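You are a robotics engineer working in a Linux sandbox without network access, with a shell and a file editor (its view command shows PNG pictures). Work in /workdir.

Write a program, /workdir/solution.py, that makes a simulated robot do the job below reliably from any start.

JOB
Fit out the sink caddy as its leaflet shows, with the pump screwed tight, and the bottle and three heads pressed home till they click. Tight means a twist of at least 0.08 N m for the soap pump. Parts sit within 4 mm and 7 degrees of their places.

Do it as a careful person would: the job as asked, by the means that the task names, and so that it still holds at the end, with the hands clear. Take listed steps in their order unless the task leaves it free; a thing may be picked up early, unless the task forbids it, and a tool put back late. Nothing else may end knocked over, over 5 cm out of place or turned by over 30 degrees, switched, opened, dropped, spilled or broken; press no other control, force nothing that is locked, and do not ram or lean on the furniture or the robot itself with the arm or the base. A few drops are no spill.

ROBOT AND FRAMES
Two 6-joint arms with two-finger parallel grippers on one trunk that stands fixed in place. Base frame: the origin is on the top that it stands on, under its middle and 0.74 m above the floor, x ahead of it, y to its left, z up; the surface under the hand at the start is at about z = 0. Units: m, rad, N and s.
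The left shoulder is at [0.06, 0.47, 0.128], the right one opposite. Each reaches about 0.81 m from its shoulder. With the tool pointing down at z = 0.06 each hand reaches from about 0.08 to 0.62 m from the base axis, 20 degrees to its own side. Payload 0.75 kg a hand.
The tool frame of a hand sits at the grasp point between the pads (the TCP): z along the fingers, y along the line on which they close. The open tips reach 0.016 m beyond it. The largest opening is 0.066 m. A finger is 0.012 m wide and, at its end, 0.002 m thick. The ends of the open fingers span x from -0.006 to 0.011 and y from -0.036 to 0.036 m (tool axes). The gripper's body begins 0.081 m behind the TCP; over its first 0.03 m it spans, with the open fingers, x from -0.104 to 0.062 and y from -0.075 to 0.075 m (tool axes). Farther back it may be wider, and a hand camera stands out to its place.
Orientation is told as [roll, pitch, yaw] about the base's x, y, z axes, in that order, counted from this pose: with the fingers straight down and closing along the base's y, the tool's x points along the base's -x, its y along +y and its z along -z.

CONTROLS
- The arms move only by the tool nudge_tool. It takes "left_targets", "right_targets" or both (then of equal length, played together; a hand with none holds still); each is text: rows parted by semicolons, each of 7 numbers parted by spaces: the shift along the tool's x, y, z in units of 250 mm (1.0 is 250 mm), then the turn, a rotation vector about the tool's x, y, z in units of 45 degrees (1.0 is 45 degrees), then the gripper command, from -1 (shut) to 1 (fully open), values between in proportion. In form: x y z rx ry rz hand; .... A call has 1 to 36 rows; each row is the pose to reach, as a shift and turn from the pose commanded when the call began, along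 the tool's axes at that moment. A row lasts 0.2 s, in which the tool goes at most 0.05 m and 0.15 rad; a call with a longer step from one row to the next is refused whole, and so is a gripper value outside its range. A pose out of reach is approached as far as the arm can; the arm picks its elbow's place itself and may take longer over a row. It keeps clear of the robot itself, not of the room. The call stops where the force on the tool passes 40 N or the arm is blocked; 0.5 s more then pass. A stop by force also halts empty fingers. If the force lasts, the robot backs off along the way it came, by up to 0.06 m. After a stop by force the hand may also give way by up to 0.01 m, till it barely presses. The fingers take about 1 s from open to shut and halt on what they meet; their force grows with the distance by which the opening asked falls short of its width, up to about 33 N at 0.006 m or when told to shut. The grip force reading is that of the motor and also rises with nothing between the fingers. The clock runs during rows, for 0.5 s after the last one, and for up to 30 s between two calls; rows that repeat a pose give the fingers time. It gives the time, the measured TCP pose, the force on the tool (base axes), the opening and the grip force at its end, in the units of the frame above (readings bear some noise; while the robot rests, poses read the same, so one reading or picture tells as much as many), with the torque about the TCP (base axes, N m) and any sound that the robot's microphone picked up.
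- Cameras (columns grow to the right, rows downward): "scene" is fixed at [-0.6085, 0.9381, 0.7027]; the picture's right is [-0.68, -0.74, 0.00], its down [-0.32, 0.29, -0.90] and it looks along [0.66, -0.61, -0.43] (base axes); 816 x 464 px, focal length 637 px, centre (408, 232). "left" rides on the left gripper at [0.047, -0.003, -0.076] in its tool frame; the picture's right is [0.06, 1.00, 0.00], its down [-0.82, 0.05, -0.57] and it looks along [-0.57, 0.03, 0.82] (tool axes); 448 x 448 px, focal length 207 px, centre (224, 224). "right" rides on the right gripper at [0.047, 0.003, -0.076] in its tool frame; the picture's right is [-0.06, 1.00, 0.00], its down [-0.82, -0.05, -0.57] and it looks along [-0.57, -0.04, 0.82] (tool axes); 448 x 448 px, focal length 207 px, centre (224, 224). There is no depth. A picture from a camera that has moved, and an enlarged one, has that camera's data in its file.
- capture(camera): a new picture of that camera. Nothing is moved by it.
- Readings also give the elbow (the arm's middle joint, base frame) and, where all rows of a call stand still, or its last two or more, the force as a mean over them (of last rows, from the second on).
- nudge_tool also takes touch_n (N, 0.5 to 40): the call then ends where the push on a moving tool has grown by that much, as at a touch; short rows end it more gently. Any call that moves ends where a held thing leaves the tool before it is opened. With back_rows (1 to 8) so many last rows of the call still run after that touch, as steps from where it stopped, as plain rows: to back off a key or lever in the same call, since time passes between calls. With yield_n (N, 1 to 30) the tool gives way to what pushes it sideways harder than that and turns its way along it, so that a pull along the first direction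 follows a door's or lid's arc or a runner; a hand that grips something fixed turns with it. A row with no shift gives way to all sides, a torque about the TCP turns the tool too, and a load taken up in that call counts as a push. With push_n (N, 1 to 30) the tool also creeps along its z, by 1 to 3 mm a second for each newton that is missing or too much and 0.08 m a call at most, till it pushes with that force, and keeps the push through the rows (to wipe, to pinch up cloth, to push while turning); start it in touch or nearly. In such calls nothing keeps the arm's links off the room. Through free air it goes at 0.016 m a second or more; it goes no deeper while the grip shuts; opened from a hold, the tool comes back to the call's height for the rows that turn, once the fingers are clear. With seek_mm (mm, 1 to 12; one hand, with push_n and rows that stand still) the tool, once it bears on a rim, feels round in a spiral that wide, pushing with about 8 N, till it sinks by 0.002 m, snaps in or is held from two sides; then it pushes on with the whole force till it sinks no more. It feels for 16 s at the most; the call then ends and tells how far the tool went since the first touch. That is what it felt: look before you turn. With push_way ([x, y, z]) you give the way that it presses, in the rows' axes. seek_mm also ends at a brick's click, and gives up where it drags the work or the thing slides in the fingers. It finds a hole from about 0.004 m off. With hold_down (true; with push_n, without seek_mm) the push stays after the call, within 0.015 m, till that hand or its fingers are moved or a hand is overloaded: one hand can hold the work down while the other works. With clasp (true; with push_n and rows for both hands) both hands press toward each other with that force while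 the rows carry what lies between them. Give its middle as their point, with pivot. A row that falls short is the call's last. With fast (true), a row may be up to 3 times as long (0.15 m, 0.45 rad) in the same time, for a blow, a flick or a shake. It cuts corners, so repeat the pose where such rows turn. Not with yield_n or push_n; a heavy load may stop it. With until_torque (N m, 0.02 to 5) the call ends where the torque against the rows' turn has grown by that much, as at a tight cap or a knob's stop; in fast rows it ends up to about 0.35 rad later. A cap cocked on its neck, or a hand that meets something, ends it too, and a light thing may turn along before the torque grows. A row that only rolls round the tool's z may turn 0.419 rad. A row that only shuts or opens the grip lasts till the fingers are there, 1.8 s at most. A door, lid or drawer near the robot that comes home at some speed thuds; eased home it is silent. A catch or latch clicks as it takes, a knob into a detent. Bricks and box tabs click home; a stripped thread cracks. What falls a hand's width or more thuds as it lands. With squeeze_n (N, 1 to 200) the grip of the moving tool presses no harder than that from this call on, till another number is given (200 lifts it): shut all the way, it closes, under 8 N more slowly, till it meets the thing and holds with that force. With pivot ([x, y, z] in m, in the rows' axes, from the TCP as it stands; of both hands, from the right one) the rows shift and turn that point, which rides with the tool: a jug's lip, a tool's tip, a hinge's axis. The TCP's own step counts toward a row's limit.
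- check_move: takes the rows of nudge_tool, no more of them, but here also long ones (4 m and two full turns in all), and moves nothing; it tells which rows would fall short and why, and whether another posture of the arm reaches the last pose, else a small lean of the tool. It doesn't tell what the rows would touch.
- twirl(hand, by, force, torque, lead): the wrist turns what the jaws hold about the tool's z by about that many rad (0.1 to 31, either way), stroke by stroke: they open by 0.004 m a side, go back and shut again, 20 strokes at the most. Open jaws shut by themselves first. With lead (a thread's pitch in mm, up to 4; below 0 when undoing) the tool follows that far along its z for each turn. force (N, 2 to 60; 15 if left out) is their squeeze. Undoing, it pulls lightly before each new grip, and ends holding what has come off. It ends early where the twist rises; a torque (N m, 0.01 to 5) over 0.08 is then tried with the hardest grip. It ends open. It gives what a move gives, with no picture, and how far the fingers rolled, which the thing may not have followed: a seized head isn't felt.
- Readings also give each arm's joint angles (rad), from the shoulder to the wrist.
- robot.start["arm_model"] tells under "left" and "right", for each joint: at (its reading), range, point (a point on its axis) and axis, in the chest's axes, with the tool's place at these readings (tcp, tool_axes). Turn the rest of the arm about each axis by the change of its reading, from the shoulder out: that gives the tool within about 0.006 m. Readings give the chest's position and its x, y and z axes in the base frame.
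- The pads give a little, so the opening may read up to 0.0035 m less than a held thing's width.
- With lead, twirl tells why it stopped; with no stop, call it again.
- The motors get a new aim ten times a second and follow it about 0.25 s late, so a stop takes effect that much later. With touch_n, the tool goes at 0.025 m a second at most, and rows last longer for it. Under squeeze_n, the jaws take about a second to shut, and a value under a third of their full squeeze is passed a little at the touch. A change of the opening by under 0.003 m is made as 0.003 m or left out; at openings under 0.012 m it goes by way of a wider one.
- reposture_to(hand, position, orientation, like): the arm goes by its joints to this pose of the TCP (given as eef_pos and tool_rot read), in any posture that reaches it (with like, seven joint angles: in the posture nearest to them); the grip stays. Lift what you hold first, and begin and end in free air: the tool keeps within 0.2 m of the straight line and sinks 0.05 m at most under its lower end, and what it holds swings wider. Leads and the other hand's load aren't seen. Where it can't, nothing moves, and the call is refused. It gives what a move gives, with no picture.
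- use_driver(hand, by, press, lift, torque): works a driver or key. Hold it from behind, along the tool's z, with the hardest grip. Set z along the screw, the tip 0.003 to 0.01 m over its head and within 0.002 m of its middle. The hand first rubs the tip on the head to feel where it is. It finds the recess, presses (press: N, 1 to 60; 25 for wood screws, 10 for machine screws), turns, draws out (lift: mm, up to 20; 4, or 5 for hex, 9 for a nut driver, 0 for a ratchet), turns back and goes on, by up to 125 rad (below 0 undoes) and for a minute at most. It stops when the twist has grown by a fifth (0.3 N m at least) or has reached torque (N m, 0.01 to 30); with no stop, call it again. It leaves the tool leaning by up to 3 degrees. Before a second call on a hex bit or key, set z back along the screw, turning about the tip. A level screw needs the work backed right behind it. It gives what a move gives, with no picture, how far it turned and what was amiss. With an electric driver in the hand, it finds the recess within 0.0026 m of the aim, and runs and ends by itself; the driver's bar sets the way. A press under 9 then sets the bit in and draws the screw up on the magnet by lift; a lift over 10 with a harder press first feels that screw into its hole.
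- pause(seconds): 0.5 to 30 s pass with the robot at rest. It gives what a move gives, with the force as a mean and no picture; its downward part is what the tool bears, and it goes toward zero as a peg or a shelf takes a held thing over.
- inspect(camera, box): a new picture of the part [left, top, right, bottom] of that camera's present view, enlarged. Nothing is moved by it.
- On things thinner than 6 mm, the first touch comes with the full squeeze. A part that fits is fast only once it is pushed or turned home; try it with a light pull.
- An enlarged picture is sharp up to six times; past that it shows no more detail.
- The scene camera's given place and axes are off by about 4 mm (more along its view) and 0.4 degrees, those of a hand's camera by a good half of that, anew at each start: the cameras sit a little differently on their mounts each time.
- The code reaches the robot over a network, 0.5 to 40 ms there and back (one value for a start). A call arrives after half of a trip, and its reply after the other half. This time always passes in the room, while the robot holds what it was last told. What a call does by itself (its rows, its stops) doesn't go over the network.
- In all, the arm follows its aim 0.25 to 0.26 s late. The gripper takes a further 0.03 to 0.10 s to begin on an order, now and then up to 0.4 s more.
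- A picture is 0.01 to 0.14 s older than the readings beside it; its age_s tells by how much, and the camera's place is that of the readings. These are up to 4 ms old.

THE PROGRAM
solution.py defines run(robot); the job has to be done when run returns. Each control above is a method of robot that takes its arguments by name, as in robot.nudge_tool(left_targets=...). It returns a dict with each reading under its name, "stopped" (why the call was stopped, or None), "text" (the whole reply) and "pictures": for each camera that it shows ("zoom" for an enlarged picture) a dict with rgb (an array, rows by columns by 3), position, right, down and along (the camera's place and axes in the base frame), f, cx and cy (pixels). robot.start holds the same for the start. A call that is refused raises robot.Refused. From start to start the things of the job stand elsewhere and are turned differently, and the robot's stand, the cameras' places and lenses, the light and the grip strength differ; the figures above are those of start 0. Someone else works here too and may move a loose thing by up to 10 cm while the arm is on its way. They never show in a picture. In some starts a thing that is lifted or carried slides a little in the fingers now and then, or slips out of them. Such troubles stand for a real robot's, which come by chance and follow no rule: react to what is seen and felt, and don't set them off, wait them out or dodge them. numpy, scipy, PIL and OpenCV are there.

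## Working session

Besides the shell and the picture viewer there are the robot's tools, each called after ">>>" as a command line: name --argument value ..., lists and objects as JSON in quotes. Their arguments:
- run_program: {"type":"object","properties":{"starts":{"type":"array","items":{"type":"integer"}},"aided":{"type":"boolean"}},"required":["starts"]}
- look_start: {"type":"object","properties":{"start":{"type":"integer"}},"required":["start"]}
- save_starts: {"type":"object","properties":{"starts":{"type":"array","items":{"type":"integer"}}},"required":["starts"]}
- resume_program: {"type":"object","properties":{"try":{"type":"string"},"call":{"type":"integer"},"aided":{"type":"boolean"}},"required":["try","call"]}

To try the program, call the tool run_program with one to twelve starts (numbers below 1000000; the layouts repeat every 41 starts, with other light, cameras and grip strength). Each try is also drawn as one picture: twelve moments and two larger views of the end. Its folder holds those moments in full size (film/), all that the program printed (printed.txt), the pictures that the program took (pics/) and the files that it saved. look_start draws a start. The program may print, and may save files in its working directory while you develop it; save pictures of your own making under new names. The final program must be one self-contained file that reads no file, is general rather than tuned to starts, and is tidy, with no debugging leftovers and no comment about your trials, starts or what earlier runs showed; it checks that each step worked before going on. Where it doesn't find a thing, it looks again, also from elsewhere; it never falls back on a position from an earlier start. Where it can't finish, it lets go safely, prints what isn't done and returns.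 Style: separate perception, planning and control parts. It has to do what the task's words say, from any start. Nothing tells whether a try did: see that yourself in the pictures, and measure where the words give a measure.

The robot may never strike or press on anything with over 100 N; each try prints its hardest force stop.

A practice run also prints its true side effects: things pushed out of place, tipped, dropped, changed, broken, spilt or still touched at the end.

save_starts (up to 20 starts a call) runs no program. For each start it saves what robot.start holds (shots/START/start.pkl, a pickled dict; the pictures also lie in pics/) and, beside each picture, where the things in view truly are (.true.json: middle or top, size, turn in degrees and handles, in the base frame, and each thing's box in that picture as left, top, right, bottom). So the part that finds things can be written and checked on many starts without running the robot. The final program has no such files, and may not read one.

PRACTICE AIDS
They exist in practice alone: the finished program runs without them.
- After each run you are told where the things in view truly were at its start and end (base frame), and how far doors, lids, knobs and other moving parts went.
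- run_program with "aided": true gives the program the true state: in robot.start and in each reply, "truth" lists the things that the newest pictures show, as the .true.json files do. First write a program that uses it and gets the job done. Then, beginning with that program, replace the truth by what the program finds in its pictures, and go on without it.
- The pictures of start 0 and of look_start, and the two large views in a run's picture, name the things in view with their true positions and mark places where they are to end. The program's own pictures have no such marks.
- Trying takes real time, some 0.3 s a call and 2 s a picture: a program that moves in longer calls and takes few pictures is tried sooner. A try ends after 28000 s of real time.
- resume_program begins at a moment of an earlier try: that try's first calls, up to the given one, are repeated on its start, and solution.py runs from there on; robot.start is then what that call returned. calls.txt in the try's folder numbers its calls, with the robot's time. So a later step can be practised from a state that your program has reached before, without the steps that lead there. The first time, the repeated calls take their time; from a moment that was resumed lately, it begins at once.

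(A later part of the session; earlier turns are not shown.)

```bash
cd /workdir && cat dev/src/90_job.py && cat dev/src/70_control.py
```

```text
# ======================================================================================
# The job
# ======================================================================================

ATTEMPTS = 10
ATTEMPTS = 4  #DEV


class Job(Fitter):
    """Takes the parts in the leaflet's order, checks each and copes with what goes wrong."""

    def __init__(self, robot):
        super().__init__(robot)
        self.shunned, self.step, self.moved = {}, None, set()

    def route(self, part, *layouts):
        """The planner for a part among the other things as they stand now, or as in the layouts."""
        terrain = self.terrain_with(*layouts or [self.world.layout(part)])
        spaces = {hand.side: Space(hand.arm, terrain, arm_balls(self.rig.other(hand).arm, PARKED))
                  for hand in self.hands}
        seat = self.world.planned(part)[part.parent] @ part.seat if layouts else self.world.seat_of(part)
        return Route(spaces, part, seat, self.shunned)

    def attempt(self, purpose, stance):
        """Notes the step that is being tried, so that another is preferred if it fails."""
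        self.step = (purpose, stance.side, stance.hold)
        LOG("  ", purpose, stance.side, "lean", round(np.degrees(np.arccos(min(1, -stance.tool[2, 2])))), "up", stance.upward, "cost", round(stance.cost, 2), stance.tool[:3, 3] * 1e3)  #DEV
        return stance

    def in_the_way(self, part):
        """The part that has to be moved now so that this one can be picked up in its turn, if any."""
        layout = {**self.world.layout(part), **self.world.planned(part)}
        if not self.route(part, layout).blocked():
            return None
        near = [other for other in self.world.loose() if length(other.pose[:3, 3] - part.pose[:3, 3]) < 0.2]
        return next((other for other in sorted(near, key=lambda other: other is not part)
                     if other not in self.moved and not self.route(other, self.world.layout(other)).blocked()
                     and (other is part or not self.route(part, {**layout, other: None}).blocked())), None)

    def move_aside(self, part):
        """Sets a part, in a hand or on the table, down where it will be free in its turn."""
        later = self.route(part, self.world.layout(part), self.world.planned(part))
        if part.pose is not None:
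            now = self.route(part, self.world.layout(part))
            index = later.aside(now.options, now.starts.cost[0] + now.penalty("pick", now.options))[0]
            self.pick(part, self.attempt("pick", now.starts.stance(0, index)))
        hand = self.carrier()
        self.set_down(hand, self.attempt("table", later.aside([(hand.side, hand.load.hold)], np.zeros(1))[1]))

    def make_room(self, part):
        """Sees to it that this part and all later ones can be picked up."""
        if self.carrier() and self.carrier().load.part is not part:
            self.move_aside(self.carrier().load.part)
        for other in map(self.in_the_way, [] if self.carrier() else self.world.loose()):
            if other:
                self.moved.add(other)
                self.move_aside(other)

    def bring(self, part):
        """Takes the part, by as many changes of grip as it needs, into its seat. Returns the hand."""
        for _ in range(8):
            hand = self.carrier()
            if hand is None:
                self.pick(part, self.attempt("pick", self.route(part).from_rest()))
                checkpoint(self, "picked")  #DEV
                continue
            purpose, stance = self.route(part).from_hand(hand.side, hand.load.hold)
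            if purpose == "seat":
                self.insert(hand, self.attempt(purpose, stance))
                return hand
            if purpose == "table":
                self.set_down(hand, self.attempt(purpose, stance))
            else:
                self.hand_over(hand, self.attempt(purpose, stance[0]), stance[1])
        raise Trouble(f"the {part.name} did not get to its place")

    def revisit(self, skill, part, holds, latches):
        """Uses a skill on a part that stands in its parent and looks at the result."""
        stance = self.attempt(skill.__name__, self.route(part).in_place(skill.__name__, holds))
        self.verify(skill(part, stance, latches), part)

    def secure(self, part):
        """Presses home the stacks that have latches, in the grip and then with the fingertips,
        till every latch is heard to hold or has borne the hardest push twice."""
        due = self.world.latching(part)
        for top in 2 * list(dict.fromkeys(map(self.world.topmost, due[::-1]))):
            for skill, holds in ((self.reseat, top.kind.holds), (self.push, top.kind.pushes)):
                if self.rig.latches < len(due):
                    self.revisit(skill, top, holds, len(due))
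        if part in due:
            part.fast = self.rig.latches >= len(due) or self.world.misfit(part)[0] < 2 * MM
        self.rig.latches = sum(other.fast for other in due)

    def fit_part(self, part):
        """One try at fitting a part; it counts as fitted once it is seen to sit right."""
        self.make_room(part)
        if part.pose is None and not self.carrier():
            raise Trouble(f"the {part.name} was not found")
        if part.rider_of is not part.parent:
            self.verify(self.bring(part), part)
        elif not self.world.sits_right(part) and not self.world.ready_to_fasten(part):
            self.revisit(self.reseat, part, part.kind.holds, -np.inf)
        checkpoint(self, "released")  #DEV
        if part.fastening == "screw" and self.world.ready_to_fasten(part):
            route, part.fast = self.route(part), False
            self.verify(self.screw(part, self.attempt("turn", route.for_turning()), route), part)
        if self.world.ready_to_fasten(part) or not part.fastening:
            self.secure(part)
        part.fitted = self.world.sits_right(part)

    def retreat(self):
        """Lets go of all that is not safely held and takes both hands out of the way."""
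        for hand in self.hands:
            if hand.load and hand.load.part.rider_of:
                hand.load.part.pose, hand.load = hand.tool @ hand.load.pose, None
            if not hand.holds():
                hand.load = None
                self.rig.grip(hand, min(hand.gap + 10 * MM, OPEN))
        for hand in sorted(self.hands, key=lambda hand: -hand.tool[2, 3]):
            with suppress(Trouble):
                self.draw_back(hand, hand.tool, np.clip(0.17 - hand.tool[2, 3], 0.04, HOVER), 1)
            self.go(hand, PARKED)
            if not hand.load:
                self.rig.grip(hand, OPEN)

    def empty_hands(self):
        for hand in self.hands:
            if hand.load:
                self.put_away(hand)
                self.go(hand, PARKED)

    def prepare(self):
        self.rise()
        self.take_stock(self.get_bearings())

    def finish(self, part):
        self.shunned, lost_track, carried = {}, False, None
        for _ in range(ATTEMPTS):
            self.step = None
            try:
                if lost_track:
                    self.retreat()
                    if self.carrier() and self.carrier().load is carried:
                        self.empty_hands()
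                    carried = self.carrier() and self.carrier().load
                    self.take_stock(self.overviews())
                    lost_track = False
                checkpoint(self, part.name)  #DEV
                self.fit_part(part)
                if part.fitted:
                    return
                raise Stuck(f"the {part.name} does not sit right yet")
            except Trouble as trouble:
                print(f"Trying again: {trouble}.")
                LOG("TROUBLE", self.rig.robot.n, trouble)  #DEV
                lost_track = not isinstance(trouble, Stuck)
                self.shunned[self.step] = self.shunned.get(self.step, 0.0) + (3.0 if isinstance(trouble, OutOfReach) else 0.5)
        raise Trouble(f"the {part.name} could not be fitted")

    def work(self):
        try:
            self.prepare()
            for part in self.world.parts:
                if not part.fitted:
                    self.finish(part)
        except Trouble as trouble:
            print(f"Giving up: {trouble}.")
        for step in (self.retreat, self.empty_hands):
            with suppress(Trouble):
                step()
        undone = [part.name for part in self.world.parts if not part.fitted]
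        print("Not done: " + ", ".join(undone) + "." if undone else "All parts are fitted.")


def run(robot):
    cv2.setNumThreads(1)
    Job(robot).work()


# ======================================================================================
# Control: the two arms, their grippers and the cameras
# ======================================================================================

DEADBAND = np.array([0.8, 0.8, 1, 2, 2, 4]) * 1e-3
STIFFNESS = np.array([50, 285, 265, 25, 55, 15])


@dataclass
class Load:
    """A part in a hand: the hold by which it was taken, its pose in the tool frame, the opening at
    which it was taken and the sideways correction of the aim while it is pushed."""
    part: Thing
    hold: Hold
    pose: np.ndarray
    gap: float
    trim: np.ndarray = 0.0

    @cached_property
    def shape(self):
        """The part's shape in the grip, where foam is as narrow as the fingers stand."""
        shape, across = self.part.shape, np.abs(self.hold.tool[:3, 1])
        return shape.scaled(1 - across * (1 - self.gap / self.hold.width)) if self.part.kind.soft else shape


class Hand:
    """One arm with its gripper: its last readings and what it was last told (aim, as joint
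    angles). adrift means that the robot has changed that command by itself."""

    def __init__(self, side, start):
        self.side, self.arm = side, Kinematics(side, start)
        self.opening = 1.0
        self.load = None
        self.aim = None
        self.adrift = False
        self.read(start)

    def read(self, reply):
        self.q = self.arm.joints(reply, self.side)
        self.gap = reply[self.side + "_finger_gap"]
        self.torque = np.array(reply[self.side + "_wrist_torque"])
        self.force = np.array(reply.get(self.side + "_mean force", reply[self.side + "_wrist_force"]))

    @property
    def tool(self):
        return self.arm.tool(self.q)

    def holds(self):
        """Whether the fingers still stand about as they did when they took their load."""
        return self.load is not None and self.gap > 0.6 * self.load.gap


class Rig:
    """The robot's controls in terms of joint paths, true poses and views. latches counts the
    clicks that were heard, less the pops with which a latch lets go."""

    def __init__(self, robot):
        self.robot = robot
        self.hands = {side: Hand(side, robot.start) for side in SIDES}
        self.pictures = {name: (p["f"], np.array([p["cx"], p["cy"]]), np.array(p["rgb"].shape[1::-1]))
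                         for name, p in robot.start["pictures"].items()}
        self.scene_pose = camera_pose(robot.start["pictures"]["scene"])
        self.latches = 0

    def other(self, hand):
        return self.hands[SIDES[1 - SIDES.index(hand.side)]]

    def call(self, control, **arguments):
        try:
            reply = getattr(self.robot, control)(**arguments)
        except self.robot.Refused as refusal:
            raise Trouble(f"{control} was refused: {refusal}") from None
        if "left_eef_pos" in reply:
            for hand in self.hands.values():
                hand.read(reply)
        for sound in re.findall("snap|click|pop", str(reply.get("heard"))):
            self.latches += -1 if sound == "pop" else 1
        return reply

    def set_aim(self, hand, q):
        """Makes the arm's command known exactly by stating it anew."""
        T = hand.arm.told_tool(q)
        R = (T @ DOWNWARD)[:3, :3]
        angles = [np.arctan2(R[2, 1], R[2, 2]), -np.arcsin(R[2, 0]), np.arctan2(R[1, 0], R[0, 0])]
        self.call("reposture_to", hand=hand.side, position=T[:3, 3].tolist(),
                  orientation=[float(a) for a in angles], like=np.insert(q, 2, 0).tolist())
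        hand.aim, hand.adrift = q, False

    def rows(self, hand, aims):
        """The rows for as many of the aims (joint angles) as one call can take."""
        steps = inverse(hand.arm.told_tool(hand.aim)) @ hand.arm.told_tool(aims[:36])
        turns = np.array([vector_of(T[:3, :3]) for T in steps])
        count = 1 + np.argmax(np.r_[length(turns[:-1]) > 2.4, True])
        return [" ".join(f"{value:.6f}" for value in (*(T[:3, 3] / 0.25), *(turn / (45 * DEG)), hand.opening))
                for T, turn in zip(steps[:count], turns)]

    def send(self, hand, aims, **options):
        """Plays one row for each of the aims; returns the last reply."""
        while len(aims):
            rows = self.rows(hand, aims)
            reply = self.call("nudge_tool", **{hand.side + "_targets": "; ".join(rows)}, **options)
            if reply["stopped"] or any("out of reach" in key for key in reply):
                hand.aim, hand.adrift = hand.q, True
                raise Trouble(reply["stopped"] or "the arm fell short of a pose")
            hand.aim, aims = aims[len(rows) - 1], aims[len(rows):]
        MOVE(hand, reply)  #DEV
        return reply

    def check_reach(self, hand, T):
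        q = hand.arm.reach(T[None], hand.q, 1.2)[0]
        rows = self.rows(hand, np.linspace(hand.aim, q - hand.arm.droop(q)[0], 8)[1:])
        if "fall short" in self.call("check_move", **{hand.side + "_targets": "; ".join(rows)})["text"]:
            raise OutOfReach("the arm cannot go all the way to the part")

    def grip(self, hand, gap, squeeze=200):
        hand.opening = 2 * gap / OPEN - 1
        self.send(hand, hand.aim[None], squeeze_n=squeeze)

    def pinch(self, hand, soft):
        """Shuts the fingers: hard, or lightly and with time for foam to give."""
        for _ in range(6 if soft else 1):
            gap = hand.gap
            self.grip(hand, 0, 8 if soft else 200)
            if abs(gap - hand.gap) < 0.5 * MM:
                break

    def slide(self, hand, *poses, speed=0.08, **options):
        """Takes the tool straight to each of the poses in turn."""
        way = []
        for start, end in zip((hand.tool, *poses), poses):
            twist = twist_between(start, end)
            shares = np.linspace(0, 1, int(length(twist[:3]) / (4 * MM) + length(twist[3:]) / 0.03) + 2)
            way += [nudged(start, share * twist) for share in shares]
        self.follow(hand, hand.arm.reach(np.array(way), hand.q), speed, **options)

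    def ease(self, hand, T, rounds=1, tolerance=0.6 * MM):
        """Corrects the command by the joints' misses, allowing for their friction, till the
        tool is at T. Returns the tool's miss."""
        q = hand.arm.reach(T[None], hand.q)[0]
        sag, lag = hand.arm.droop(q)
        for _ in range(rounds):
            distance = length(hand.tool[:3, 3] - T[:3, 3])
            miss = q - hand.q
            if distance < tolerance and np.abs(miss).max() < 0.012:
                break
            leaning = np.clip((hand.aim - hand.q + sag) / lag, -1, 1)
            change = (np.abs(miss) > DEADBAND) * (miss + 0.8 * lag * (np.sign(miss) - leaning))
            self.send(hand, np.linspace(hand.aim, hand.aim + change, int(distance / (6 * MM) + np.abs(miss).max() / 0.05) + 3)[1:])
        return hand.tool[:3, 3] - T[:3, 3]

    def bear(self, hand, T, point, forces, roll=0.0):
        """Aims the tool at T and, one row each, bears on the point with the forces (N), while
        the wrist rolls on by so much."""
        q = hand.arm.reach(T[None], hand.q)[0]
        sag, lag = hand.arm.droop(q)
        J = hand.arm.jacobian(q, point)
        sinking = np.clip(np.linalg.solve(J, [0, 0, -1, 0, 0, 0]), -1, 1)
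        aims = q - sag + 0.6 * lag * sinking + forces @ J[:3] / STIFFNESS
        aims[:, 5] += np.linspace(0, roll, len(aims))
        ramp = np.linspace(hand.aim, aims[0], int(np.abs(aims[0] - hand.aim).max() / 0.03) + 1, endpoint=False)[1:]
        self.send(hand, np.vstack([ramp, aims]))

    def follow(self, hand, path, speed=0.22, rest=1, **options):
        """Goes along a dense path of joint angles, easing in and out."""
        sag, lag = hand.arm.droop(path)
        ahead = np.zeros_like(path)
        for k in range(1, len(path)):
            ahead[k] = np.clip(ahead[k - 1] + (path[k] - path[k - 1]) / 0.01, -1, 1)
        aims = densely([hand.aim, *(path - sag + 0.8 * lag * ahead)[1:]], 0.05)
        tools = hand.arm.told_tool(aims)
        turns = length(np.diff(tools[:, :3, :3], axis=0).reshape(-1, 9)) / np.sqrt(2)
        rows = np.r_[0, np.cumsum(np.maximum.reduce([
            length(np.diff(tools[:, :3, 3], axis=0)) / (0.2 * speed), turns / min(0.135, 1.2 * speed),
            np.abs(np.diff(aims, axis=0)).max(1) / 0.2]) + 1e-9)]
        count = int(rows[-1]) + 3
        pace = np.minimum(np.minimum(np.arange(count), np.arange(count)[::-1]) * 0.4 + 0.3, 1.0)
        while pace.sum() < rows[-1]:
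            pace = np.insert(pace, count // 2, 1.0)
        at = np.r_[np.cumsum(pace) / pace.sum(), np.ones(rest)] * rows[-1]
        return self.send(hand, np.stack([np.interp(at, rows, column) for column in aims.T], -1), **options)

    def station(self, camera):
        station = Station(camera, {s: h.q for s, h in self.hands.items()}, {s: h.gap for s, h in self.hands.items()})
        self.locate(station)
        return station

    def locate(self, station):
        """Works out from the present calibration where the station's camera and the robot were."""
        arms = {side: hand.arm for side, hand in self.hands.items()}
        arm = arms.get(station.camera)
        station.pose = arm.tool(station.joints[station.camera]) @ arm.mount if arm else self.scene_pose
        station.robot = Solids.joined([POLE.solids] + [
            arm_solids(arms[side], station.joints[side], station.gaps[side]) for side in SIDES])

    def picture(self, station, box=None):
        if box is None:
            return View(station, self.call("capture", camera=station.camera)["pictures"][station.camera])
        return View(station, self.call("inspect", camera=station.camera, box=[int(b) for b in box])["pictures"]["zoom"])

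    def close_up(self, station, points):
        """An enlarged picture that holds the points, as far as the camera sees them."""
        focal, centre, size = self.pictures[station.camera]
        local = apply(inverse(station.pose), points)
        pixels = np.clip(centre + focal * local[:, :2] / np.maximum(local[:, 2:], 0.01), 0, size)
        low, high = pixels.min(0), pixels.max(0)
        span = size * np.clip(np.max((high - low + 10) / size), 1 / 6, 1)
        corner = np.clip((low + high - span) / 2, 0, size - span)
        return self.picture(station, np.r_[corner, corner + span])
```

```bash
cd /workdir && cat dev/src/15_parts.py dev/src/45_world.py
```

```text
@dataclass(eq=False)
class Hold:
    """A way to grip a part: the tool's pose in the part's frame and the width between the pads."""
    tool: np.ndarray
    width: float
    cost: float = 0.0

    @property
    def gap(self):
        return min(self.width + 12 * MM, OPEN)


def holds(height, back, width, leans, headings=(0,), cost=0.0, aside=0):
    """Holds aimed at a point of the part's axis, or aside (mm) of it, leaning about the closing line
    by each of the leans (degrees) either way. back (mm) keeps the TCP short of that point."""
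    return [Hold(spin(2, heading * DEG) @ shift(np.sign(lean) * aside * MM, 0, height * MM) @ spin(1, lean * DEG)
                 @ DOWNWARD @ shift(z=-back * MM), width * MM, cost)
            for heading in headings for lean in sorted({*leans, *(-a for a in leans)})]


def pushes(height, gap, headings=(0,)):
    """Holds in which the fingertips, this far apart (mm), stand just over a face at this height."""
    return holds(height, 19, gap - 12, (0, 15, 30), headings)


def lying(height, side=0):
    """The rest of a part whose axis lies level at this height (mm)."""
    return shift(z=height * MM) @ spin(1, np.pi / 2) @ spin(2, side * DEG)


@dataclass(eq=False)
class Kind:
    """What is known about a sort of thing. turns: how often it looks the same in a full turn
    about its z. rests: its poses on a table; it may be set down in the first `stable` of them.
    mouth: the height of the rim with which it meets its parent last."""
    shape: Shape
    turns: int = 1
    rests: tuple = (np.eye(4),)
    holds: list = ()
    stable: int = 1
    reversible: bool = False
    soft: bool = False
    mouth: float = 0.0
    pushes: list = ()

    @cached_property
    def symmetries(self):
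        turned = spin(2, np.arange(self.turns) * 2 * np.pi / self.turns)
        over = shift(*self.shape.centre) @ spin(1, np.pi) @ shift(*-self.shape.centre)
        return np.concatenate([turned, turned @ over]) if self.reversible else turned

    def repeats(self, T):
        """How often it looks the same in a full turn about the vertical when it rests at T."""
        return self.turns if abs(T[2, 2]) > 0.9 else 1 + self.reversible


ROUND = 24
STANDING = np.eye(4)
LEANS = (0, 15, 30, 42, 54, 70, 90)


def handle_kind(shape, neck):
    return Kind(shape, ROUND, (STANDING, lying(12.85)), holds(neck, 0, 17, LEANS[:5]) + holds(neck - 6, 8, 17, LEANS[3:], cost=0.2))


KINDS = {
    "caddy": Kind(CADDY),
    "block": Kind(BLOCK),
    "leaflet": Kind(LEAFLET),
    "divider": Kind(DIVIDER, 2, (lying(1.9),),
                    holds(50, 8.5, 4, LEANS[:4], (90,)) + holds(28, 32, 4, (42, 54), (90,), 0.3)
                    + holds(28, 28, 4, (70, 90), (90,), 0.3) + holds(49, 8.5, 4, (1, 15, 30, 42, 54), (90,), 0.2, 20),
                    stable=0),
    "bottle": Kind(BOTTLE, 4, (STANDING, lying(26.8)), holds(61, 3, 54, LEANS) + holds(41, 8, 54, (90,), cost=0.2)
                   + holds(22, 3, 54, (90, 110, 126), cost=0.3), stable=2, pushes=pushes(81.8, 34, (0, 45))),
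    "pump": Kind(PUMP, ROUND, (lying(17),), holds(73, 9, 34, LEANS) + holds(51, 4, 6, (90, 115), cost=0.4)
                 + holds(91, 6, 16, (90,), cost=0.4), mouth=62 * MM, pushes=pushes(82, 24)),
    "pump head": Kind(PUMP_HEAD, 1, (STANDING,), holds(14, 6, 26, LEANS[:4], (0, 25, 155, 180, 205, 335)),
                      pushes=pushes(20.7, 12, range(0, 360, 45))),
    "dish handle": handle_kind(DISH_HANDLE, 73),
    "cup handle": handle_kind(CUP_HANDLE, 84),
    "dish head": Kind(DISH_HEAD, ROUND, (STANDING, lying(21)), holds(24, 6, 42, LEANS), pushes=pushes(43.3, 12)),
    "cup head": Kind(CUP_HEAD, ROUND, (STANDING, lying(20)), holds(38, 3, 40, LEANS) + holds(32, 10, 40, (90,), cost=0.2)
                     + holds(8, 8, 30, (90, 110), cost=0.4), stable=2, pushes=pushes(60, 12)),
    "pad": Kind(PAD, 2, (STANDING, lying(12.4), lying(27.6, 90)), holds(68, 10, 55, (7, 22, *LEANS)) + holds(74, 10, 55, (0, 7, 15, 22), cost=0.2)
                + holds(42.5, 10, 55, (70, 90), cost=0.1) + holds(68, 6, 25, LEANS[3:], (90,), 0.5),
                stable=2, reversible=True, soft=True),
}


@dataclass(eq=False)
class Thing:
    """A thing on the table. paints names, for each piece of its shape, the main colour and then
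    lesser ones. A part has a seat: its pose on its parent once fitted; entry is how far above the
    seat it first meets anything. rider_of is the thing that it now stands in or on, and packed its
    pose in the packing block for as long as it is there. fast: it has clicked or is screwed tight."""
    name: str
    kind: Kind
    paints: tuple
    parent: "Thing" = None
    seat: np.ndarray = None
    entry: float = 0.0
    fastening: str = None
    pose: np.ndarray = None
    rider_of: "Thing" = None
    packed: np.ndarray = None
    fast: bool = False
    fitted: bool = False

    @property
    def shape(self):
        return self.kind.shape

    @property
    def depth(self):
        """How far it has to be lifted straight up to come free."""
        return 8 * MM + (self.entry if self.rider_of is self.parent else 20 * MM * bool(self.rider_of))


def kit():
    """The caddy, block and leaflet, then the parts in the leaflet's order."""
    things = {name: Thing(name, KINDS[name], (paint,)) for name, paint in (
        ("caddy", "white black"), ("leaflet", "white tan black red pink orange yellow blue sky"), ("block", "tan white"))}

    def add(name, kind, paints, parent, x, z, entry, fastening=None):
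        things[name] = Thing(name, KINDS[kind], tuple(paints.split(",")), things[parent],
                             shift(x * MM, 0, z * MM), entry * MM, fastening)

    for name, x, packed in zip(("first divider", "second divider"), SLOT_X, (0, -45)):
        add(name, "divider", "white", "caddy", x, FLOOR, 42 - FLOOR)
        things[name].packed = shift(packed * MM, 0, 4 * MM)
    add("bottle", "bottle", "orange white tan black, orange", "caddy", BOTTLE_X, FLOOR, 42 - FLOOR, "click")
    add("pump", "pump", "white, black, black, white", "bottle", 0, 21, 75, "screw")
    add("pump head", "pump head", "black", "pump", 0, 92, 12, "click")
    add("dish handle", "dish handle", "white", "caddy", HOLE_X[0], FLOOR, 42 - FLOOR)
    add("cup handle", "cup handle", "pink", "caddy", HOLE_X[1], FLOOR, 42 - FLOOR)
    add("dish head", "dish head", "white, white, sky white blue black", "dish handle", 0, 95, 12, "click")
    add("cup head", "cup head", "pink", "cup handle", 0, 115, 12, "click")
    for colour, x in zip(("blue", "yellow", "red"), PAD_X):
        add(colour + " pad", "pad", colour + " white" + {"blue": " sky", "yellow": " tan", "red": ""}[colour],
            "caddy", x, FLOOR, 56)
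    return things


# ======================================================================================
# Perception: the model of the table
# ======================================================================================

SEARCH_ORDER = ("leaflet", "block", "first divider", "second divider", "bottle", "blue pad", "yellow pad",
                "red pad", "cup head", "cup handle", "dish head", "pump", "dish handle", "pump head")


def levelled(T):
    return shift(*T[:2, 3]) @ spin(2, np.arctan2(T[1, 0], T[0, 0]))


def fit_rider(thing, T, views, blockers, reach):
    """Fits a thing that stands loosely in another."""
    guess = Guess(thing.shape, T, certainty(reach / 3, (2 * DEG, 2 * DEG, 2 * DEG)), thing.shape.centre * [1, 1, 0.3])
    fit([guess], views, narrowing(reach), blockers)
    return guess


class World:
    """Where the table ends and where each thing is; a thing in a hand or lost has no pose."""

    def __init__(self):
        self.things = kit()
        self.caddy, self.block = self.things["caddy"], self.things["block"]
        self.parts = [thing for thing in self.things.values() if thing.parent]
        self.edges = None

    def present(self, *without):
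        return [thing for thing in self.things.values() if thing.pose is not None and thing not in without]

    def loose(self):
        return [part for part in self.parts if part.pose is not None and part.rider_of is None]

    def latching(self, part):
        """The parts up to this one that click home."""
        return [other for other in self.parts[:self.parts.index(part) + 1] if other.fastening == "click"]

    def topmost(self, thing):
        return next((self.topmost(rider) for rider in self.present() if rider.rider_of is thing), thing)

    def layout(self, *without):
        return {thing: thing.pose for thing in self.present(*without)}

    def solids(self, *without):
        placed = [thing.shape.solids.placed(thing.pose, 0.7 * MM) for thing in self.present(*without)]
        return [Solids.joined(placed)] if placed else []

    def put(self, thing, T):
        """Notes a thing's new pose; what stands in it goes along."""
        for rider in self.present():
            if rider.rider_of is thing and thing.pose is not None:
                self.put(rider, T @ inverse(thing.pose) @ rider.pose)
        thing.pose = T

    def planned(self, part):
        """Where the parts before this one will be when its turn has come."""
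        poses = {self.caddy: self.caddy.pose}
        for earlier in self.parts[:self.parts.index(part)]:
            poses[earlier] = poses[earlier.parent] @ earlier.seat
        return poses

    def seat_of(self, part):
        """The part's pose when fitted: on its parent, and turned as the caddy is."""
        seat = part.parent.pose @ part.seat
        ahead = (inverse(seat) @ self.caddy.pose)[:2, 0]
        return seat @ spin(2, np.arctan2(ahead[1], ahead[0]))

    def misfit(self, part):
        """How far the part is off its seat: upward, sideways and in angle."""
        offs = inverse(self.seat_of(part)) @ part.pose @ part.kind.symmetries
        off = offs[np.argmax(np.trace(offs, axis1=1, axis2=2))]
        away = apply(off, part.shape.centre) - part.shape.centre
        angle = angle_between(off[:3, 2], UP) if part.kind.turns == ROUND else length(vector_of(off[:3, :3]))
        return away[2], length(away[:2]), angle

    def sits_right(self, part):
        """Whether the part is on its seat. What has clicked cannot be far off, however it looks."""
        height, aside, angle = self.misfit(part)
        slack = 1.0 if not part.fastening else 2.0 if part.fastening == "click" else 1.5
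        return (part.fast or not part.fastening) and abs(height) < 2 * MM * slack \
            and aside < 3.2 * MM * slack and angle < 5.5 * DEG * slack

    def ready_to_fasten(self, part):
        """Whether the part stands so near its seat that it can be clicked or screwed home."""
        height, aside, angle = self.misfit(part)
        return bool(part.fastening) and height < 9 * MM and aside < 6 * MM and angle < 10 * DEG

    def refine(self, thing, views, blockers, reach):
        """A guess of the thing's pose near the known one."""
        return (fit_rider if thing.rider_of else refit)(thing, thing.pose, views, blockers, reach)

    def find_over_seat(self, part, views, blockers):
        """The best guess of a part that stands anywhere between its seat and its entry."""
        sunk = self.misfit(part)[0]
        best = fit_rider(part, part.pose, views, blockers, 5 * MM)
        for height in np.arange(0, part.entry + 4 * MM, 7 * MM):
            if best.support < 0.8:
                guess = fit_rider(part, raised(part.pose, height - sunk), views, blockers, 7 * MM)
                best = max(best, guess, key=lambda guess: guess.support)
        return best

    def confirm(self, thing, scan):
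        """Whether the scan shows the thing about where it was; refines its pose."""
        views, blockers = scan.facing(apply(thing.pose, thing.shape.centre), 0), self.solids(thing)
        if thing.parent and thing.rider_of is thing.parent:
            guess = self.find_over_seat(thing, views, blockers)
        else:
            guess = self.refine(thing, views, blockers, 5 * MM)
        there = guess.support > 0.6 or guess.support > 0.45 and scan.likeness(thing, guess.pose) > 0.5
        LOG("   confirm", thing.name, round(guess.support, 2), round(guess.seen, 2), round(scan.likeness(thing, guess.pose), 2))  #DEV
        if there:
            self.put(thing, guess.pose)
        return there

    def follow_caddy(self, scan, overviews):
        """Finds the caddy anew, near where it was."""
        last = self.caddy.pose
        yaws = np.arctan2(last[1, 0], last[0, 0]) + np.arange(-12, 13) * 4 * DEG
        matches = [match_caddy(views[0], last[:2, 3], (0.13, 0.13), yaws) for views in overviews]
        for merit, near in sorted(matches, key=lambda match: -match[0])[:5]:
            if merit > 0.05:
                self.put(self.caddy, near)
                if self.confirm(self.caddy, scan):
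                    return
        self.put(self.caddy, last)
        raise Trouble("the caddy was not found again")

    def seek(self, thing, scan):
        """Looks for a thing in the packing block, if it came in it, and on the table."""
        thing.rider_of, thing.fast = None, False
        if thing.packed is not None and self.block.pose is not None:
            thing.pose, thing.rider_of = self.block.pose @ thing.packed, self.block
            if not self.confirm(thing, scan):
                thing.pose = thing.rider_of = None
        if thing.pose is None:
            guess = scan.search(thing, self.edges, self.solids())
            thing.pose = guess.pose if guess else None
        if thing.pose is not None:
            scan.explain(thing.shape, thing.pose)
        LOG("   seek", thing.name, None if thing.pose is None else apply(thing.pose, thing.shape.centre) * 1e3)  #DEV

    def take_stock(self, overviews, held):
        """Confirms what was known and searches for the rest. Returns what was not found."""
        scan = Scan([view for group in overviews for view in group[1:]])
        self.edges = self.edges or scan.table_edges()
        scan.confine(self.edges)
        if not self.confirm(self.caddy, scan):
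            self.follow_caddy(scan, overviews)
        loose = [thing for thing in map(self.things.get, SEARCH_ORDER) if not thing.fitted and thing not in held]
        lost = [thing for thing in loose if thing.pose is None or not self.confirm(thing, scan)]
        for thing in lost:
            thing.pose = None
        for thing in self.present():
            scan.explain(thing.shape, thing.pose)
        for thing in lost:
            self.seek(thing, scan)
        return [thing for thing in lost if thing.pose is None]
```

```bash
cd /workdir && cat dev/src/30_vision.py dev/src/40_detection.py
```

```text
# ======================================================================================
# Perception: pictures, edges and the fitting of shapes
# ======================================================================================

@dataclass(eq=False)
class Station:
    """A camera standing still, with the state of the robot at that time."""
    camera: str
    joints: dict
    gaps: dict
    pose: np.ndarray = None
    robot: Solids = None


class View:
    """One picture, plain or enlarged, from a station."""

    def __init__(self, station, picture):
        self.station = station
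        self.rgb = np.ascontiguousarray(picture["rgb"][..., :3])
        self.focal = picture["f"]
        self.centre = np.array([picture["cx"], picture["cy"]]) - 0.5
        self.size = np.array(self.rgb.shape[1::-1])

    @property
    def eye(self):
        return self.station.pose[:3, 3]

    def project(self, points, camera=None):
        """Pixel places and depths of points in the base frame."""
        camera = self.station.pose if camera is None else camera
        local = (points - camera[:3, 3]) @ camera[:3, :3]
        depth = np.maximum(local[..., 2], 1e-4)
        return self.centre + self.focal * local[..., :2] / depth[..., None], depth

    def rays(self, pixels):
        local = np.c_[(pixels - self.centre) / self.focal, np.ones(len(pixels))]
        return local @ self.station.pose[:3, :3].T

    def holds(self, pixels, border=3):
        return np.all((pixels >= border) & (pixels <= self.size - 1 - border), axis=-1)

    def shows(self, points, blockers=()):
        """Which points are in the picture and hidden neither by the robot nor by the blockers."""
        seen = self.holds(self.project(points)[0])
        for solids in (self.station.robot, *blockers):
            seen[seen] = ~solids.hide(points[seen], self.eye)
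        return seen

    def pixel_size(self, point):
        return self.project(point)[1] / self.focal

    def contrast(self, blur):
        """Brightness and two colour differences, smoothed."""
        mix = np.array([[0.3, 0.45, 0.25], [0.9, -0.9, 0], [-0.35, -0.35, 0.7]], np.float32)
        return cv2.GaussianBlur(cv2.transform(self.rgb.astype(np.float32), mix), (0, 0), blur)


def lookup(image, pixels, border=cv2.BORDER_CONSTANT):
    """The image's values at pixel places of any array shape."""
    places = pixels.astype(np.float32).reshape(-1, pixels.shape[-2], 2)
    values = [cv2.remap(image, places[i:i + 30000], None, cv2.INTER_LINEAR, borderMode=border)
              for i in range(0, len(places), 30000)]
    return np.concatenate(values).reshape(pixels.shape[:-1] + image.shape[2:])


def edges_near(view, pixels, normals, reach):
    """Up to three edges across each pixel within reach (px): their offsets and merits."""
    step = np.maximum(0.5, reach / 14)
    typical = float(np.median(step))
    stride = max(1.0, typical)
    across = np.arange(-16, 17) * step[:, None]
    sideways = normals[:, None, ::-1] * [-1, 1] * (np.arange(-2, 3) * stride)[:, None]
    places = pixels[:, None, None] + sideways[:, :, None] + (across[..., None] * normals[:, None])[:, None]
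    patch = lookup(view.contrast(max(0.7, 0.7 * typical)), places, cv2.BORDER_REPLICATE)
    profile = patch.mean(1)
    slope = length(profile[:, 2:] - profile[:, :-2]) / (2 * step[:, None])
    skew = length(patch[:, 3:].mean(1) - patch[:, :2].mean(1))[:, 1:-1] / (3 * stride)
    before, here, after = slope[:, :-2], slope[:, 1:-1], slope[:, 2:]
    strength = np.where((here > before) & (here >= after), (here - 1.5 * skew[:, 1:-1]) * stride, 0)
    best = np.argsort(-strength, 1)[:, :3]
    before, here, after, strength = (np.take_along_axis(a, best, 1) for a in (before, here, after, strength))
    peak = 0.5 * (before - after) / np.minimum(before - 2 * here + after, -1e-6)
    strength = np.maximum(strength - 0.8, 0)
    merit = strength / (0.5 * strength + 0.5 * strength[:, :1] + 2.0)
    return (best - 14 + np.clip(peak, -0.5, 0.5)) * step[:, None], merit


def certainty(shift_doubt, turn_doubt, axes=np.eye(3)):
    """The information matrix of a pose with these standard deviations along and about axes."""
    frame = np.kron(np.eye(2), axes)
    doubts = np.r_[np.ones(3) * shift_doubt, np.ones(3) * turn_doubt]
    return frame @ np.diag(doubts ** -2.0) @ frame.T


def on_table(shift_doubt, turn_doubt):
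    return certainty((shift_doubt, shift_doubt, 0.02 * MM), (1e-4, 1e-4, turn_doubt))


@dataclass(eq=False)
class Guess:
    """A shape's pose while it is being fitted. prior tells how sure the first pose is, for
    shifts of the pivot (own frame) and turns about it. Fitting fills in the rest."""
    shape: Shape
    pose: np.ndarray
    prior: np.ndarray
    pivot: np.ndarray = None
    support: float = 0.0
    seen: float = 0.0
    doubt: np.ndarray = None

    def __post_init__(self):
        self.pivot = self.shape.centre if self.pivot is None else np.asarray(self.pivot, float)
        self.first = self.frame  #DEV

    @property
    def frame(self):
        return self.pose @ shift(*self.pivot)

    def spread(self, point):
        """The largest standard deviation of a point (own frame) in any direction."""
        lever = np.c_[np.eye(3), np.cross(np.eye(3), self.pose[:3, :3] @ (point - self.pivot)).T]
        return np.sqrt(np.linalg.eigvalsh(lever @ self.doubt @ lever.T)[-1])


class Match:
    """The edges of one guess in one view, each with the picture's edges near it."""

    def __init__(self, guess, view, blockers, reach):
        self.guess, self.view = guess, view
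        self.spacing = max(2 * MM, 3 * view.pixel_size(guess.frame[:3, 3]), guess.shape.radius / 45)
        points, ways = guess.shape.outline(guess.pose, view.eye, self.spacing)
        seen = view.shows(apply(guess.pose, points), blockers)
        self.points, ways = points[seen], ways[seen]
        if len(self.points):
            self.pixels, depth = view.project(apply(guess.pose, self.points))
            ahead = view.project(apply(guess.pose, self.points + 1e-4 * ways))[0]
            self.normals = unit(ahead - self.pixels)[:, ::-1] * [-1, 1]
            self.scale = depth / view.focal
            self.offsets, self.merits = edges_near(view, self.pixels, self.normals, reach / self.scale)

    def pull(self, width):
        """Per sample: the miss (m), how well it is matched, its standard deviation, the point
        and the direction in which moving the point changes the miss."""
        camera = self.view.station.pose
        points = apply(self.guess.pose, self.points)
        pixels = self.view.project(points)[0]
        misses = (self.offsets - np.sum((pixels - self.pixels) * self.normals, 1)[:, None]) \
            * self.scale[:, None]
        noise = np.hypot(0.45 * self.scale, 0.25 * MM)
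        weights = self.merits * np.exp(-0.5 * (misses / np.maximum(width, 1.2 * noise)[:, None]) ** 2)
        total = weights.sum(1)
        depthwise = -np.sum(self.normals * (pixels - self.view.centre), 1) / self.view.focal
        return (np.sum(weights * misses, 1) / (total + 1e-9), total / (total + 0.12),
                np.maximum(noise, width), points, np.c_[self.normals, depthwise] @ camera[:3, :3].T)


def fit(guesses, views, reaches, blockers=(), loose=None):
    """Moves the guesses, and the stations in loose (station: prior), till the edges agree.
    Each of the reaches is one round with edges sought that far. Returns, per loose station,
    the information that the pictures gave about it."""
    loose = loose or {}
    slots = {item: slice(6 * i, 6 * i + 6) for i, item in enumerate([*guesses, *loose])}
    priors = {**{g: g.prior for g in guesses}, **loose}
    frame = lambda item: item.pose if item in loose else item.frame
    origins = {item: frame(item) for item in slots}
    for reach in reaches:
        solids = {g: g.shape.solids.placed(g.pose, 0.7 * MM) for g in guesses}
        matches = [Match(g, view, [*blockers, *(solids[o] for o in guesses if o is not g)], reach)
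                   for g in guesses for view in views]
        matches = [m for m in matches if len(m.points)]
        for width in reach * np.array([0.5, 0.4, 0.3, 0.25, 0.2]):
            evidence, push = np.zeros((6 * len(slots),) * 2), np.zeros(6 * len(slots))
            for match in matches:
                miss, matched, noise, points, ways = match.pull(width)
                J = np.zeros((len(miss), len(push)))
                for item, sign in ((match.guess, 1), (match.view.station, -1)):
                    if item in slots:
                        J[:, slots[item]] = sign * np.c_[ways, np.cross(points - frame(item)[:3, 3], ways)]
                weighted = J.T * (0.3 * matched / noise ** 2)
                evidence += weighted @ J
                push += weighted @ miss
            total = evidence.copy()
            for item, slot in slots.items():
                total[slot, slot] += priors[item]
                push[slot] -= priors[item] @ twist_between(origins[item], frame(item))
            step = np.linalg.solve(total, push)
            for item, slot in slots.items():
                moved = nudged(frame(item), step[slot])
                item.pose = moved if item in loose else moved @ shift(*-item.pivot)
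    doubt = np.linalg.inv(total)
    for g in guesses:
        marks = [(m.pull(0.5 * MM)[1], m.spacing) for m in matches if m.guess is g]
        g.seen = sum(len(a) * spacing for a, spacing in marks)
        g.support = sum(np.sum(a > 0.5) * spacing for a, spacing in marks) / max(g.seen, 1e-9)
        g.doubt = doubt[slots[g], slots[g]]
    return {station: evidence[slots[station], slots[station]] for station in loose}


# ======================================================================================
# Perception: finding things by their colours and silhouettes
# ======================================================================================

# Each paint is a line in the space of log(R/G), log(B/G) and log(G), counted from the table's colour.
PAINTS = {"table": ((0, 0, -0.5), (0, 0, 0.4)), "white": ((0.12, 0.1, -0.45), (0.12, 0.1, 0.7)),
          "black": ((0.08, 0.07, -2.5), (0.08, 0.07, -0.85)), "tan": ((0.27, -0.13, -1), (0.24, -0.08, 0.1)),
          "yellow": ((0.2, -0.35, 0.1), (0.38, -1.3, -0.3)), "orange": ((0.48, -0.4, -0.3), (0.7, -1.3, -0.4)),
          "red": ((0.5, 0.08, -0.4), (1.4, 0.08, -1.1)), "pink": ((0.48, 0.28, -0.4), (1.5, 0.92, -1.3)),
          "blue": ((0, 0.38, -0.55), (-0.25, 0.7, -1.1)), "sky": ((0.02, 0.2, 0.1), (-0.3, 0.4, -0.8))}
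TABLE, EXPLAINED = 0, len(PAINTS)


def paint_map(view):
    """For each 2 x 2 pixels of the picture the number of the nearest paint."""
    small = cv2.resize(view.rgb.astype(np.float32), None, fx=0.5, fy=0.5, interpolation=cv2.INTER_AREA)
    red, green, blue = np.moveaxis(np.log(cv2.GaussianBlur(small, (0, 0), 0.5) + 8), -1, 0)
    colour = np.dstack([red - green, blue - green, green])
    table = (2 * green - red - blue > 0.15) & (np.abs(red - blue) < 0.3) & (green > 4)
    colour -= np.median(colour[table], 0) if table.mean() > 0.04 else np.float32([-0.16, -0.08, 4.95])
    scale = np.float32([1, 1, 0.15])
    gaps = []
    for first, last in np.float32(list(PAINTS.values())) * scale:
        offset, run = colour * scale - first, last - first
        gaps.append(length(offset - np.clip(offset @ run / (run @ run), 0, 1)[..., None] * run))
    return np.argmin(gaps, 0).astype(np.uint8)


@lru_cache(None)
def painted_skin(shape, paints):
    """Points on a shape, their normals, and what each paint seen there says for it (-1 to 1)."""
    points, normals = shape.skin(shape.radius / (7 if len(shape.pieces) < 3 else 13))
    merits = np.full((len(shape.pieces), len(PAINTS) + 1), -0.5)
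    merits[:, TABLE], merits[:, EXPLAINED] = -1, 0
    for merit, names in zip(merits, itertools.cycle(paints)):
        for rank, name in enumerate(names.split()):
            merit[list(PAINTS).index(name)] = 0.5 if rank else 1
    return points - 1.5 * MM * normals, normals, merits[shape.solids.distance(points).argmin(1)]


class Scan:
    """The paints in some views. What is explained (the robot, things found) is struck out."""

    def __init__(self, views):
        self.paints = {view: paint_map(view) for view in views}
        self.ground = {}
        for view, paints in self.paints.items():
            rows, columns = np.indices(np.array(paints.shape) // 2).reshape(2, -1)
            rays = view.rays(4 * np.c_[columns, rows] + 1.5)
            self.ground[view] = view.eye + rays * view.eye[2] / np.maximum(-rays[:, 2:], 0.02)
            self.strike_out(view, view.station.robot.hide(self.ground[view], view.eye))

    def strike_out(self, view, covered):
        covered = cv2.dilate(covered.reshape(len(self.paints[view]) // 2, -1).astype(np.uint8), np.ones((2, 2)))
        self.paints[view][np.kron(covered, np.ones((2, 2), np.uint8)) > 0] = EXPLAINED

    def explain(self, shape, T, grow=3 * MM):
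        solids = shape.solids.placed(T, grow)
        for view in self.facing(apply(T, shape.centre), shape.radius + grow):
            self.strike_out(view, solids.hide(self.ground[view], view.eye))

    def confine(self, edges):
        """Strikes out all that lies beyond the table."""
        for view, ground in self.ground.items():
            self.strike_out(view, ~on_the_table(ground, edges))

    def facing(self, point, radius):
        return [view for view in self.paints if view.holds(view.project(point)[0], -radius / view.pixel_size(point))
                and (point - view.eye) @ view.station.pose[:3, 2] > -radius]

    def at(self, view, pixels, image=None, outside=EXPLAINED):
        image = self.paints[view] if image is None else image
        cells = (np.clip(pixels, 0, view.size - 1) / 2).astype(int)
        return np.where(view.holds(pixels, 0), image[cells[..., 1], cells[..., 0]], outside)

    def table_edges(self):
        """The y of the table's right and left edge."""
        x, y = np.arange(0.17, 0.45, 0.01), np.arange(-0.85, 0.85, 0.005)
        points = np.stack(np.broadcast_arrays(x[:, None], y, 0.0), -1)
        paints = np.concatenate([self.at(view, view.project(points)[0]) for view in self.paints])
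        table = np.sum(paints == TABLE, 0) > 0.4 * np.sum(paints != EXPLAINED, 0) + 3
        table = np.convolve(table, np.ones(5), "same") > 2.5
        return min(y[table].min(initial=0), NARROWEST[0]), max(y[table].max(initial=0), NARROWEST[1])

    def score(self, thing, poses):
        """How much of the pictures speaks for the thing at each of the poses, and how much speaks at all."""
        points, normals, merits = painted_skin(thing.shape, thing.paints)
        placed = apply(poses, points)
        normals = normals @ np.swapaxes(poses[:, :3, :3], 1, 2)
        total, weight = np.zeros((2, len(poses)))
        for view in self.facing(placed[0].mean(0), thing.shape.radius):
            paints = self.at(view, view.project(placed)[0])
            sight = view.eye - placed
            share = np.maximum(np.sum(sight * normals, -1), 0) / np.maximum(length(sight), 0.05) ** 3
            total += np.sum(share * merits[np.arange(len(points)), paints], 1)
            weight += np.sum(share * np.where(paints == EXPLAINED, 0.1 * view.holds(view.project(placed)[0]), 1), 1)
        return total, weight + 1e-9

    def likeness(self, thing, T):
        return np.divide(*self.score(thing, T[None]))[0]

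    def seeds(self, thing, piece, height, edges):
        """Places on the table where most views show the main paint of a piece at this height."""
        x, y = np.arange(-0.06, 0.72, 5 * MM), np.arange(*edges, 5 * MM)
        points = np.stack(np.broadcast_arrays(x[:, None], y, height), -1)
        paint = list(PAINTS).index(thing.paints[piece % len(thing.paints)].split()[0])
        paints = np.array([self.at(view, view.project(points)[0]) for view in self.paints])
        votes = np.float32(np.sum(paints == paint, 0) / (np.sum(paints != EXPLAINED, 0) + 1.0))
        size = thing.shape.solids.radii[piece] / (5 * MM)
        votes = cv2.GaussianBlur(votes, (0, 0), 0.3 * size)
        peaks = np.argwhere((votes == cv2.dilate(votes, np.ones((9, 9)))) & (votes > max(0.05, 0.45 * votes.max())))
        return [points[i, j] for i, j in sorted(peaks, key=lambda peak: -votes[tuple(peak)])[:3]]

    def climb(self, thing, heart, poses):
        """Moves each of the poses to where it scores best; returns the best few with their scores."""
        step = thing.shape.radius / 4
        for keep in (99, 16, 10, 6, 6, 6, 6):
            moves = [shift(*step * way) for way in np.array([(0, 0), (1, 0), (-1, 0), (0, 1), (0, -1)])]
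            tries = np.array(moves)[:, None] @ poses
            if keep <= 10:
                turn = [0, 0, 0, 0, 0, 1.2 * step / thing.shape.radius]
                turned = [[nudged(T @ shift(*heart), way * np.array(turn)) @ shift(*-heart) for T in poses] for way in (1, -1)]
                tries = np.concatenate([tries, turned])
            scores = self.score(thing, tries.reshape(-1, 4, 4))[0].reshape(len(tries), -1)
            order = np.argsort(-scores.max(0))[:keep]
            poses, scores = tries[scores.argmax(0)[order], order], scores.max(0)[order]
            step *= 0.7
        return poses, scores

    def search(self, thing, edges, blockers):
        """The thing's pose on the table as a fitted guess, or None."""
        shape, found = thing.shape, []
        piece = int(np.argmax([np.ptp(cloud, axis=0).prod() for cloud in shape.clouds]))
        heart = shape.solids.centres[piece]
        for rest in thing.kind.rests:
            centred = shift(*-apply(rest, heart)[:2]) @ rest
            turned = spin(2, np.arange(0, 360 / thing.kind.repeats(rest), 15) * DEG) @ centred
            for seed in self.seeds(thing, piece, apply(rest, heart)[2], edges):
                poses, scores = self.climb(thing, heart, shift(*seed[:2]) @ turned)
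                found.append((scores[0], poses[0]))
        best, merit = None, 0.0
        for score, T in sorted(found, key=lambda entry: -entry[0])[:3]:
            if score > 0.4 * max(entry[0] for entry in found):
                guess = refit(thing, T, self.facing(apply(T, shape.centre), 0), blockers, 0.15 * shape.radius, True)
                likeness = self.likeness(thing, guess.pose)
                guess.likeness = likeness  #DEV
                if likeness > 0.25 and guess.support > 0.4 and likeness + guess.support > merit:
                    best, merit = guess, likeness + guess.support
        return best


def on_the_table(points, edges):
    x, y = points[..., 0], points[..., 1]
    return (x > -0.055) & (x < 0.76) & (y > edges[0] + 8 * MM) & (y < edges[1] - 8 * MM)


def refit(thing, T, views, blockers, reach, either_way=False):
    """Fits a thing that rests on the table within reach of T; either_way also tries it end for end."""
    shape, starts = thing.shape, [T]
    if either_way and thing.kind.repeats(T) == 1:
        middle = apply(T, shape.centre)
        starts.append(shift(*middle) @ spin(2, np.pi) @ shift(*-middle) @ T)
    guesses = [Guess(shape, start, on_table(reach, reach / shape.radius)) for start in starts]
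    for guess in guesses:
        fit([guess], views, narrowing(reach), blockers)
    return max(guesses, key=lambda guess: guess.support + 0.03 * (guess is guesses[0]))


def narrowing(reach):
    return np.geomspace(max(reach, 2.5 * MM), 1.5 * MM, 3 + (reach > 5 * MM))
```

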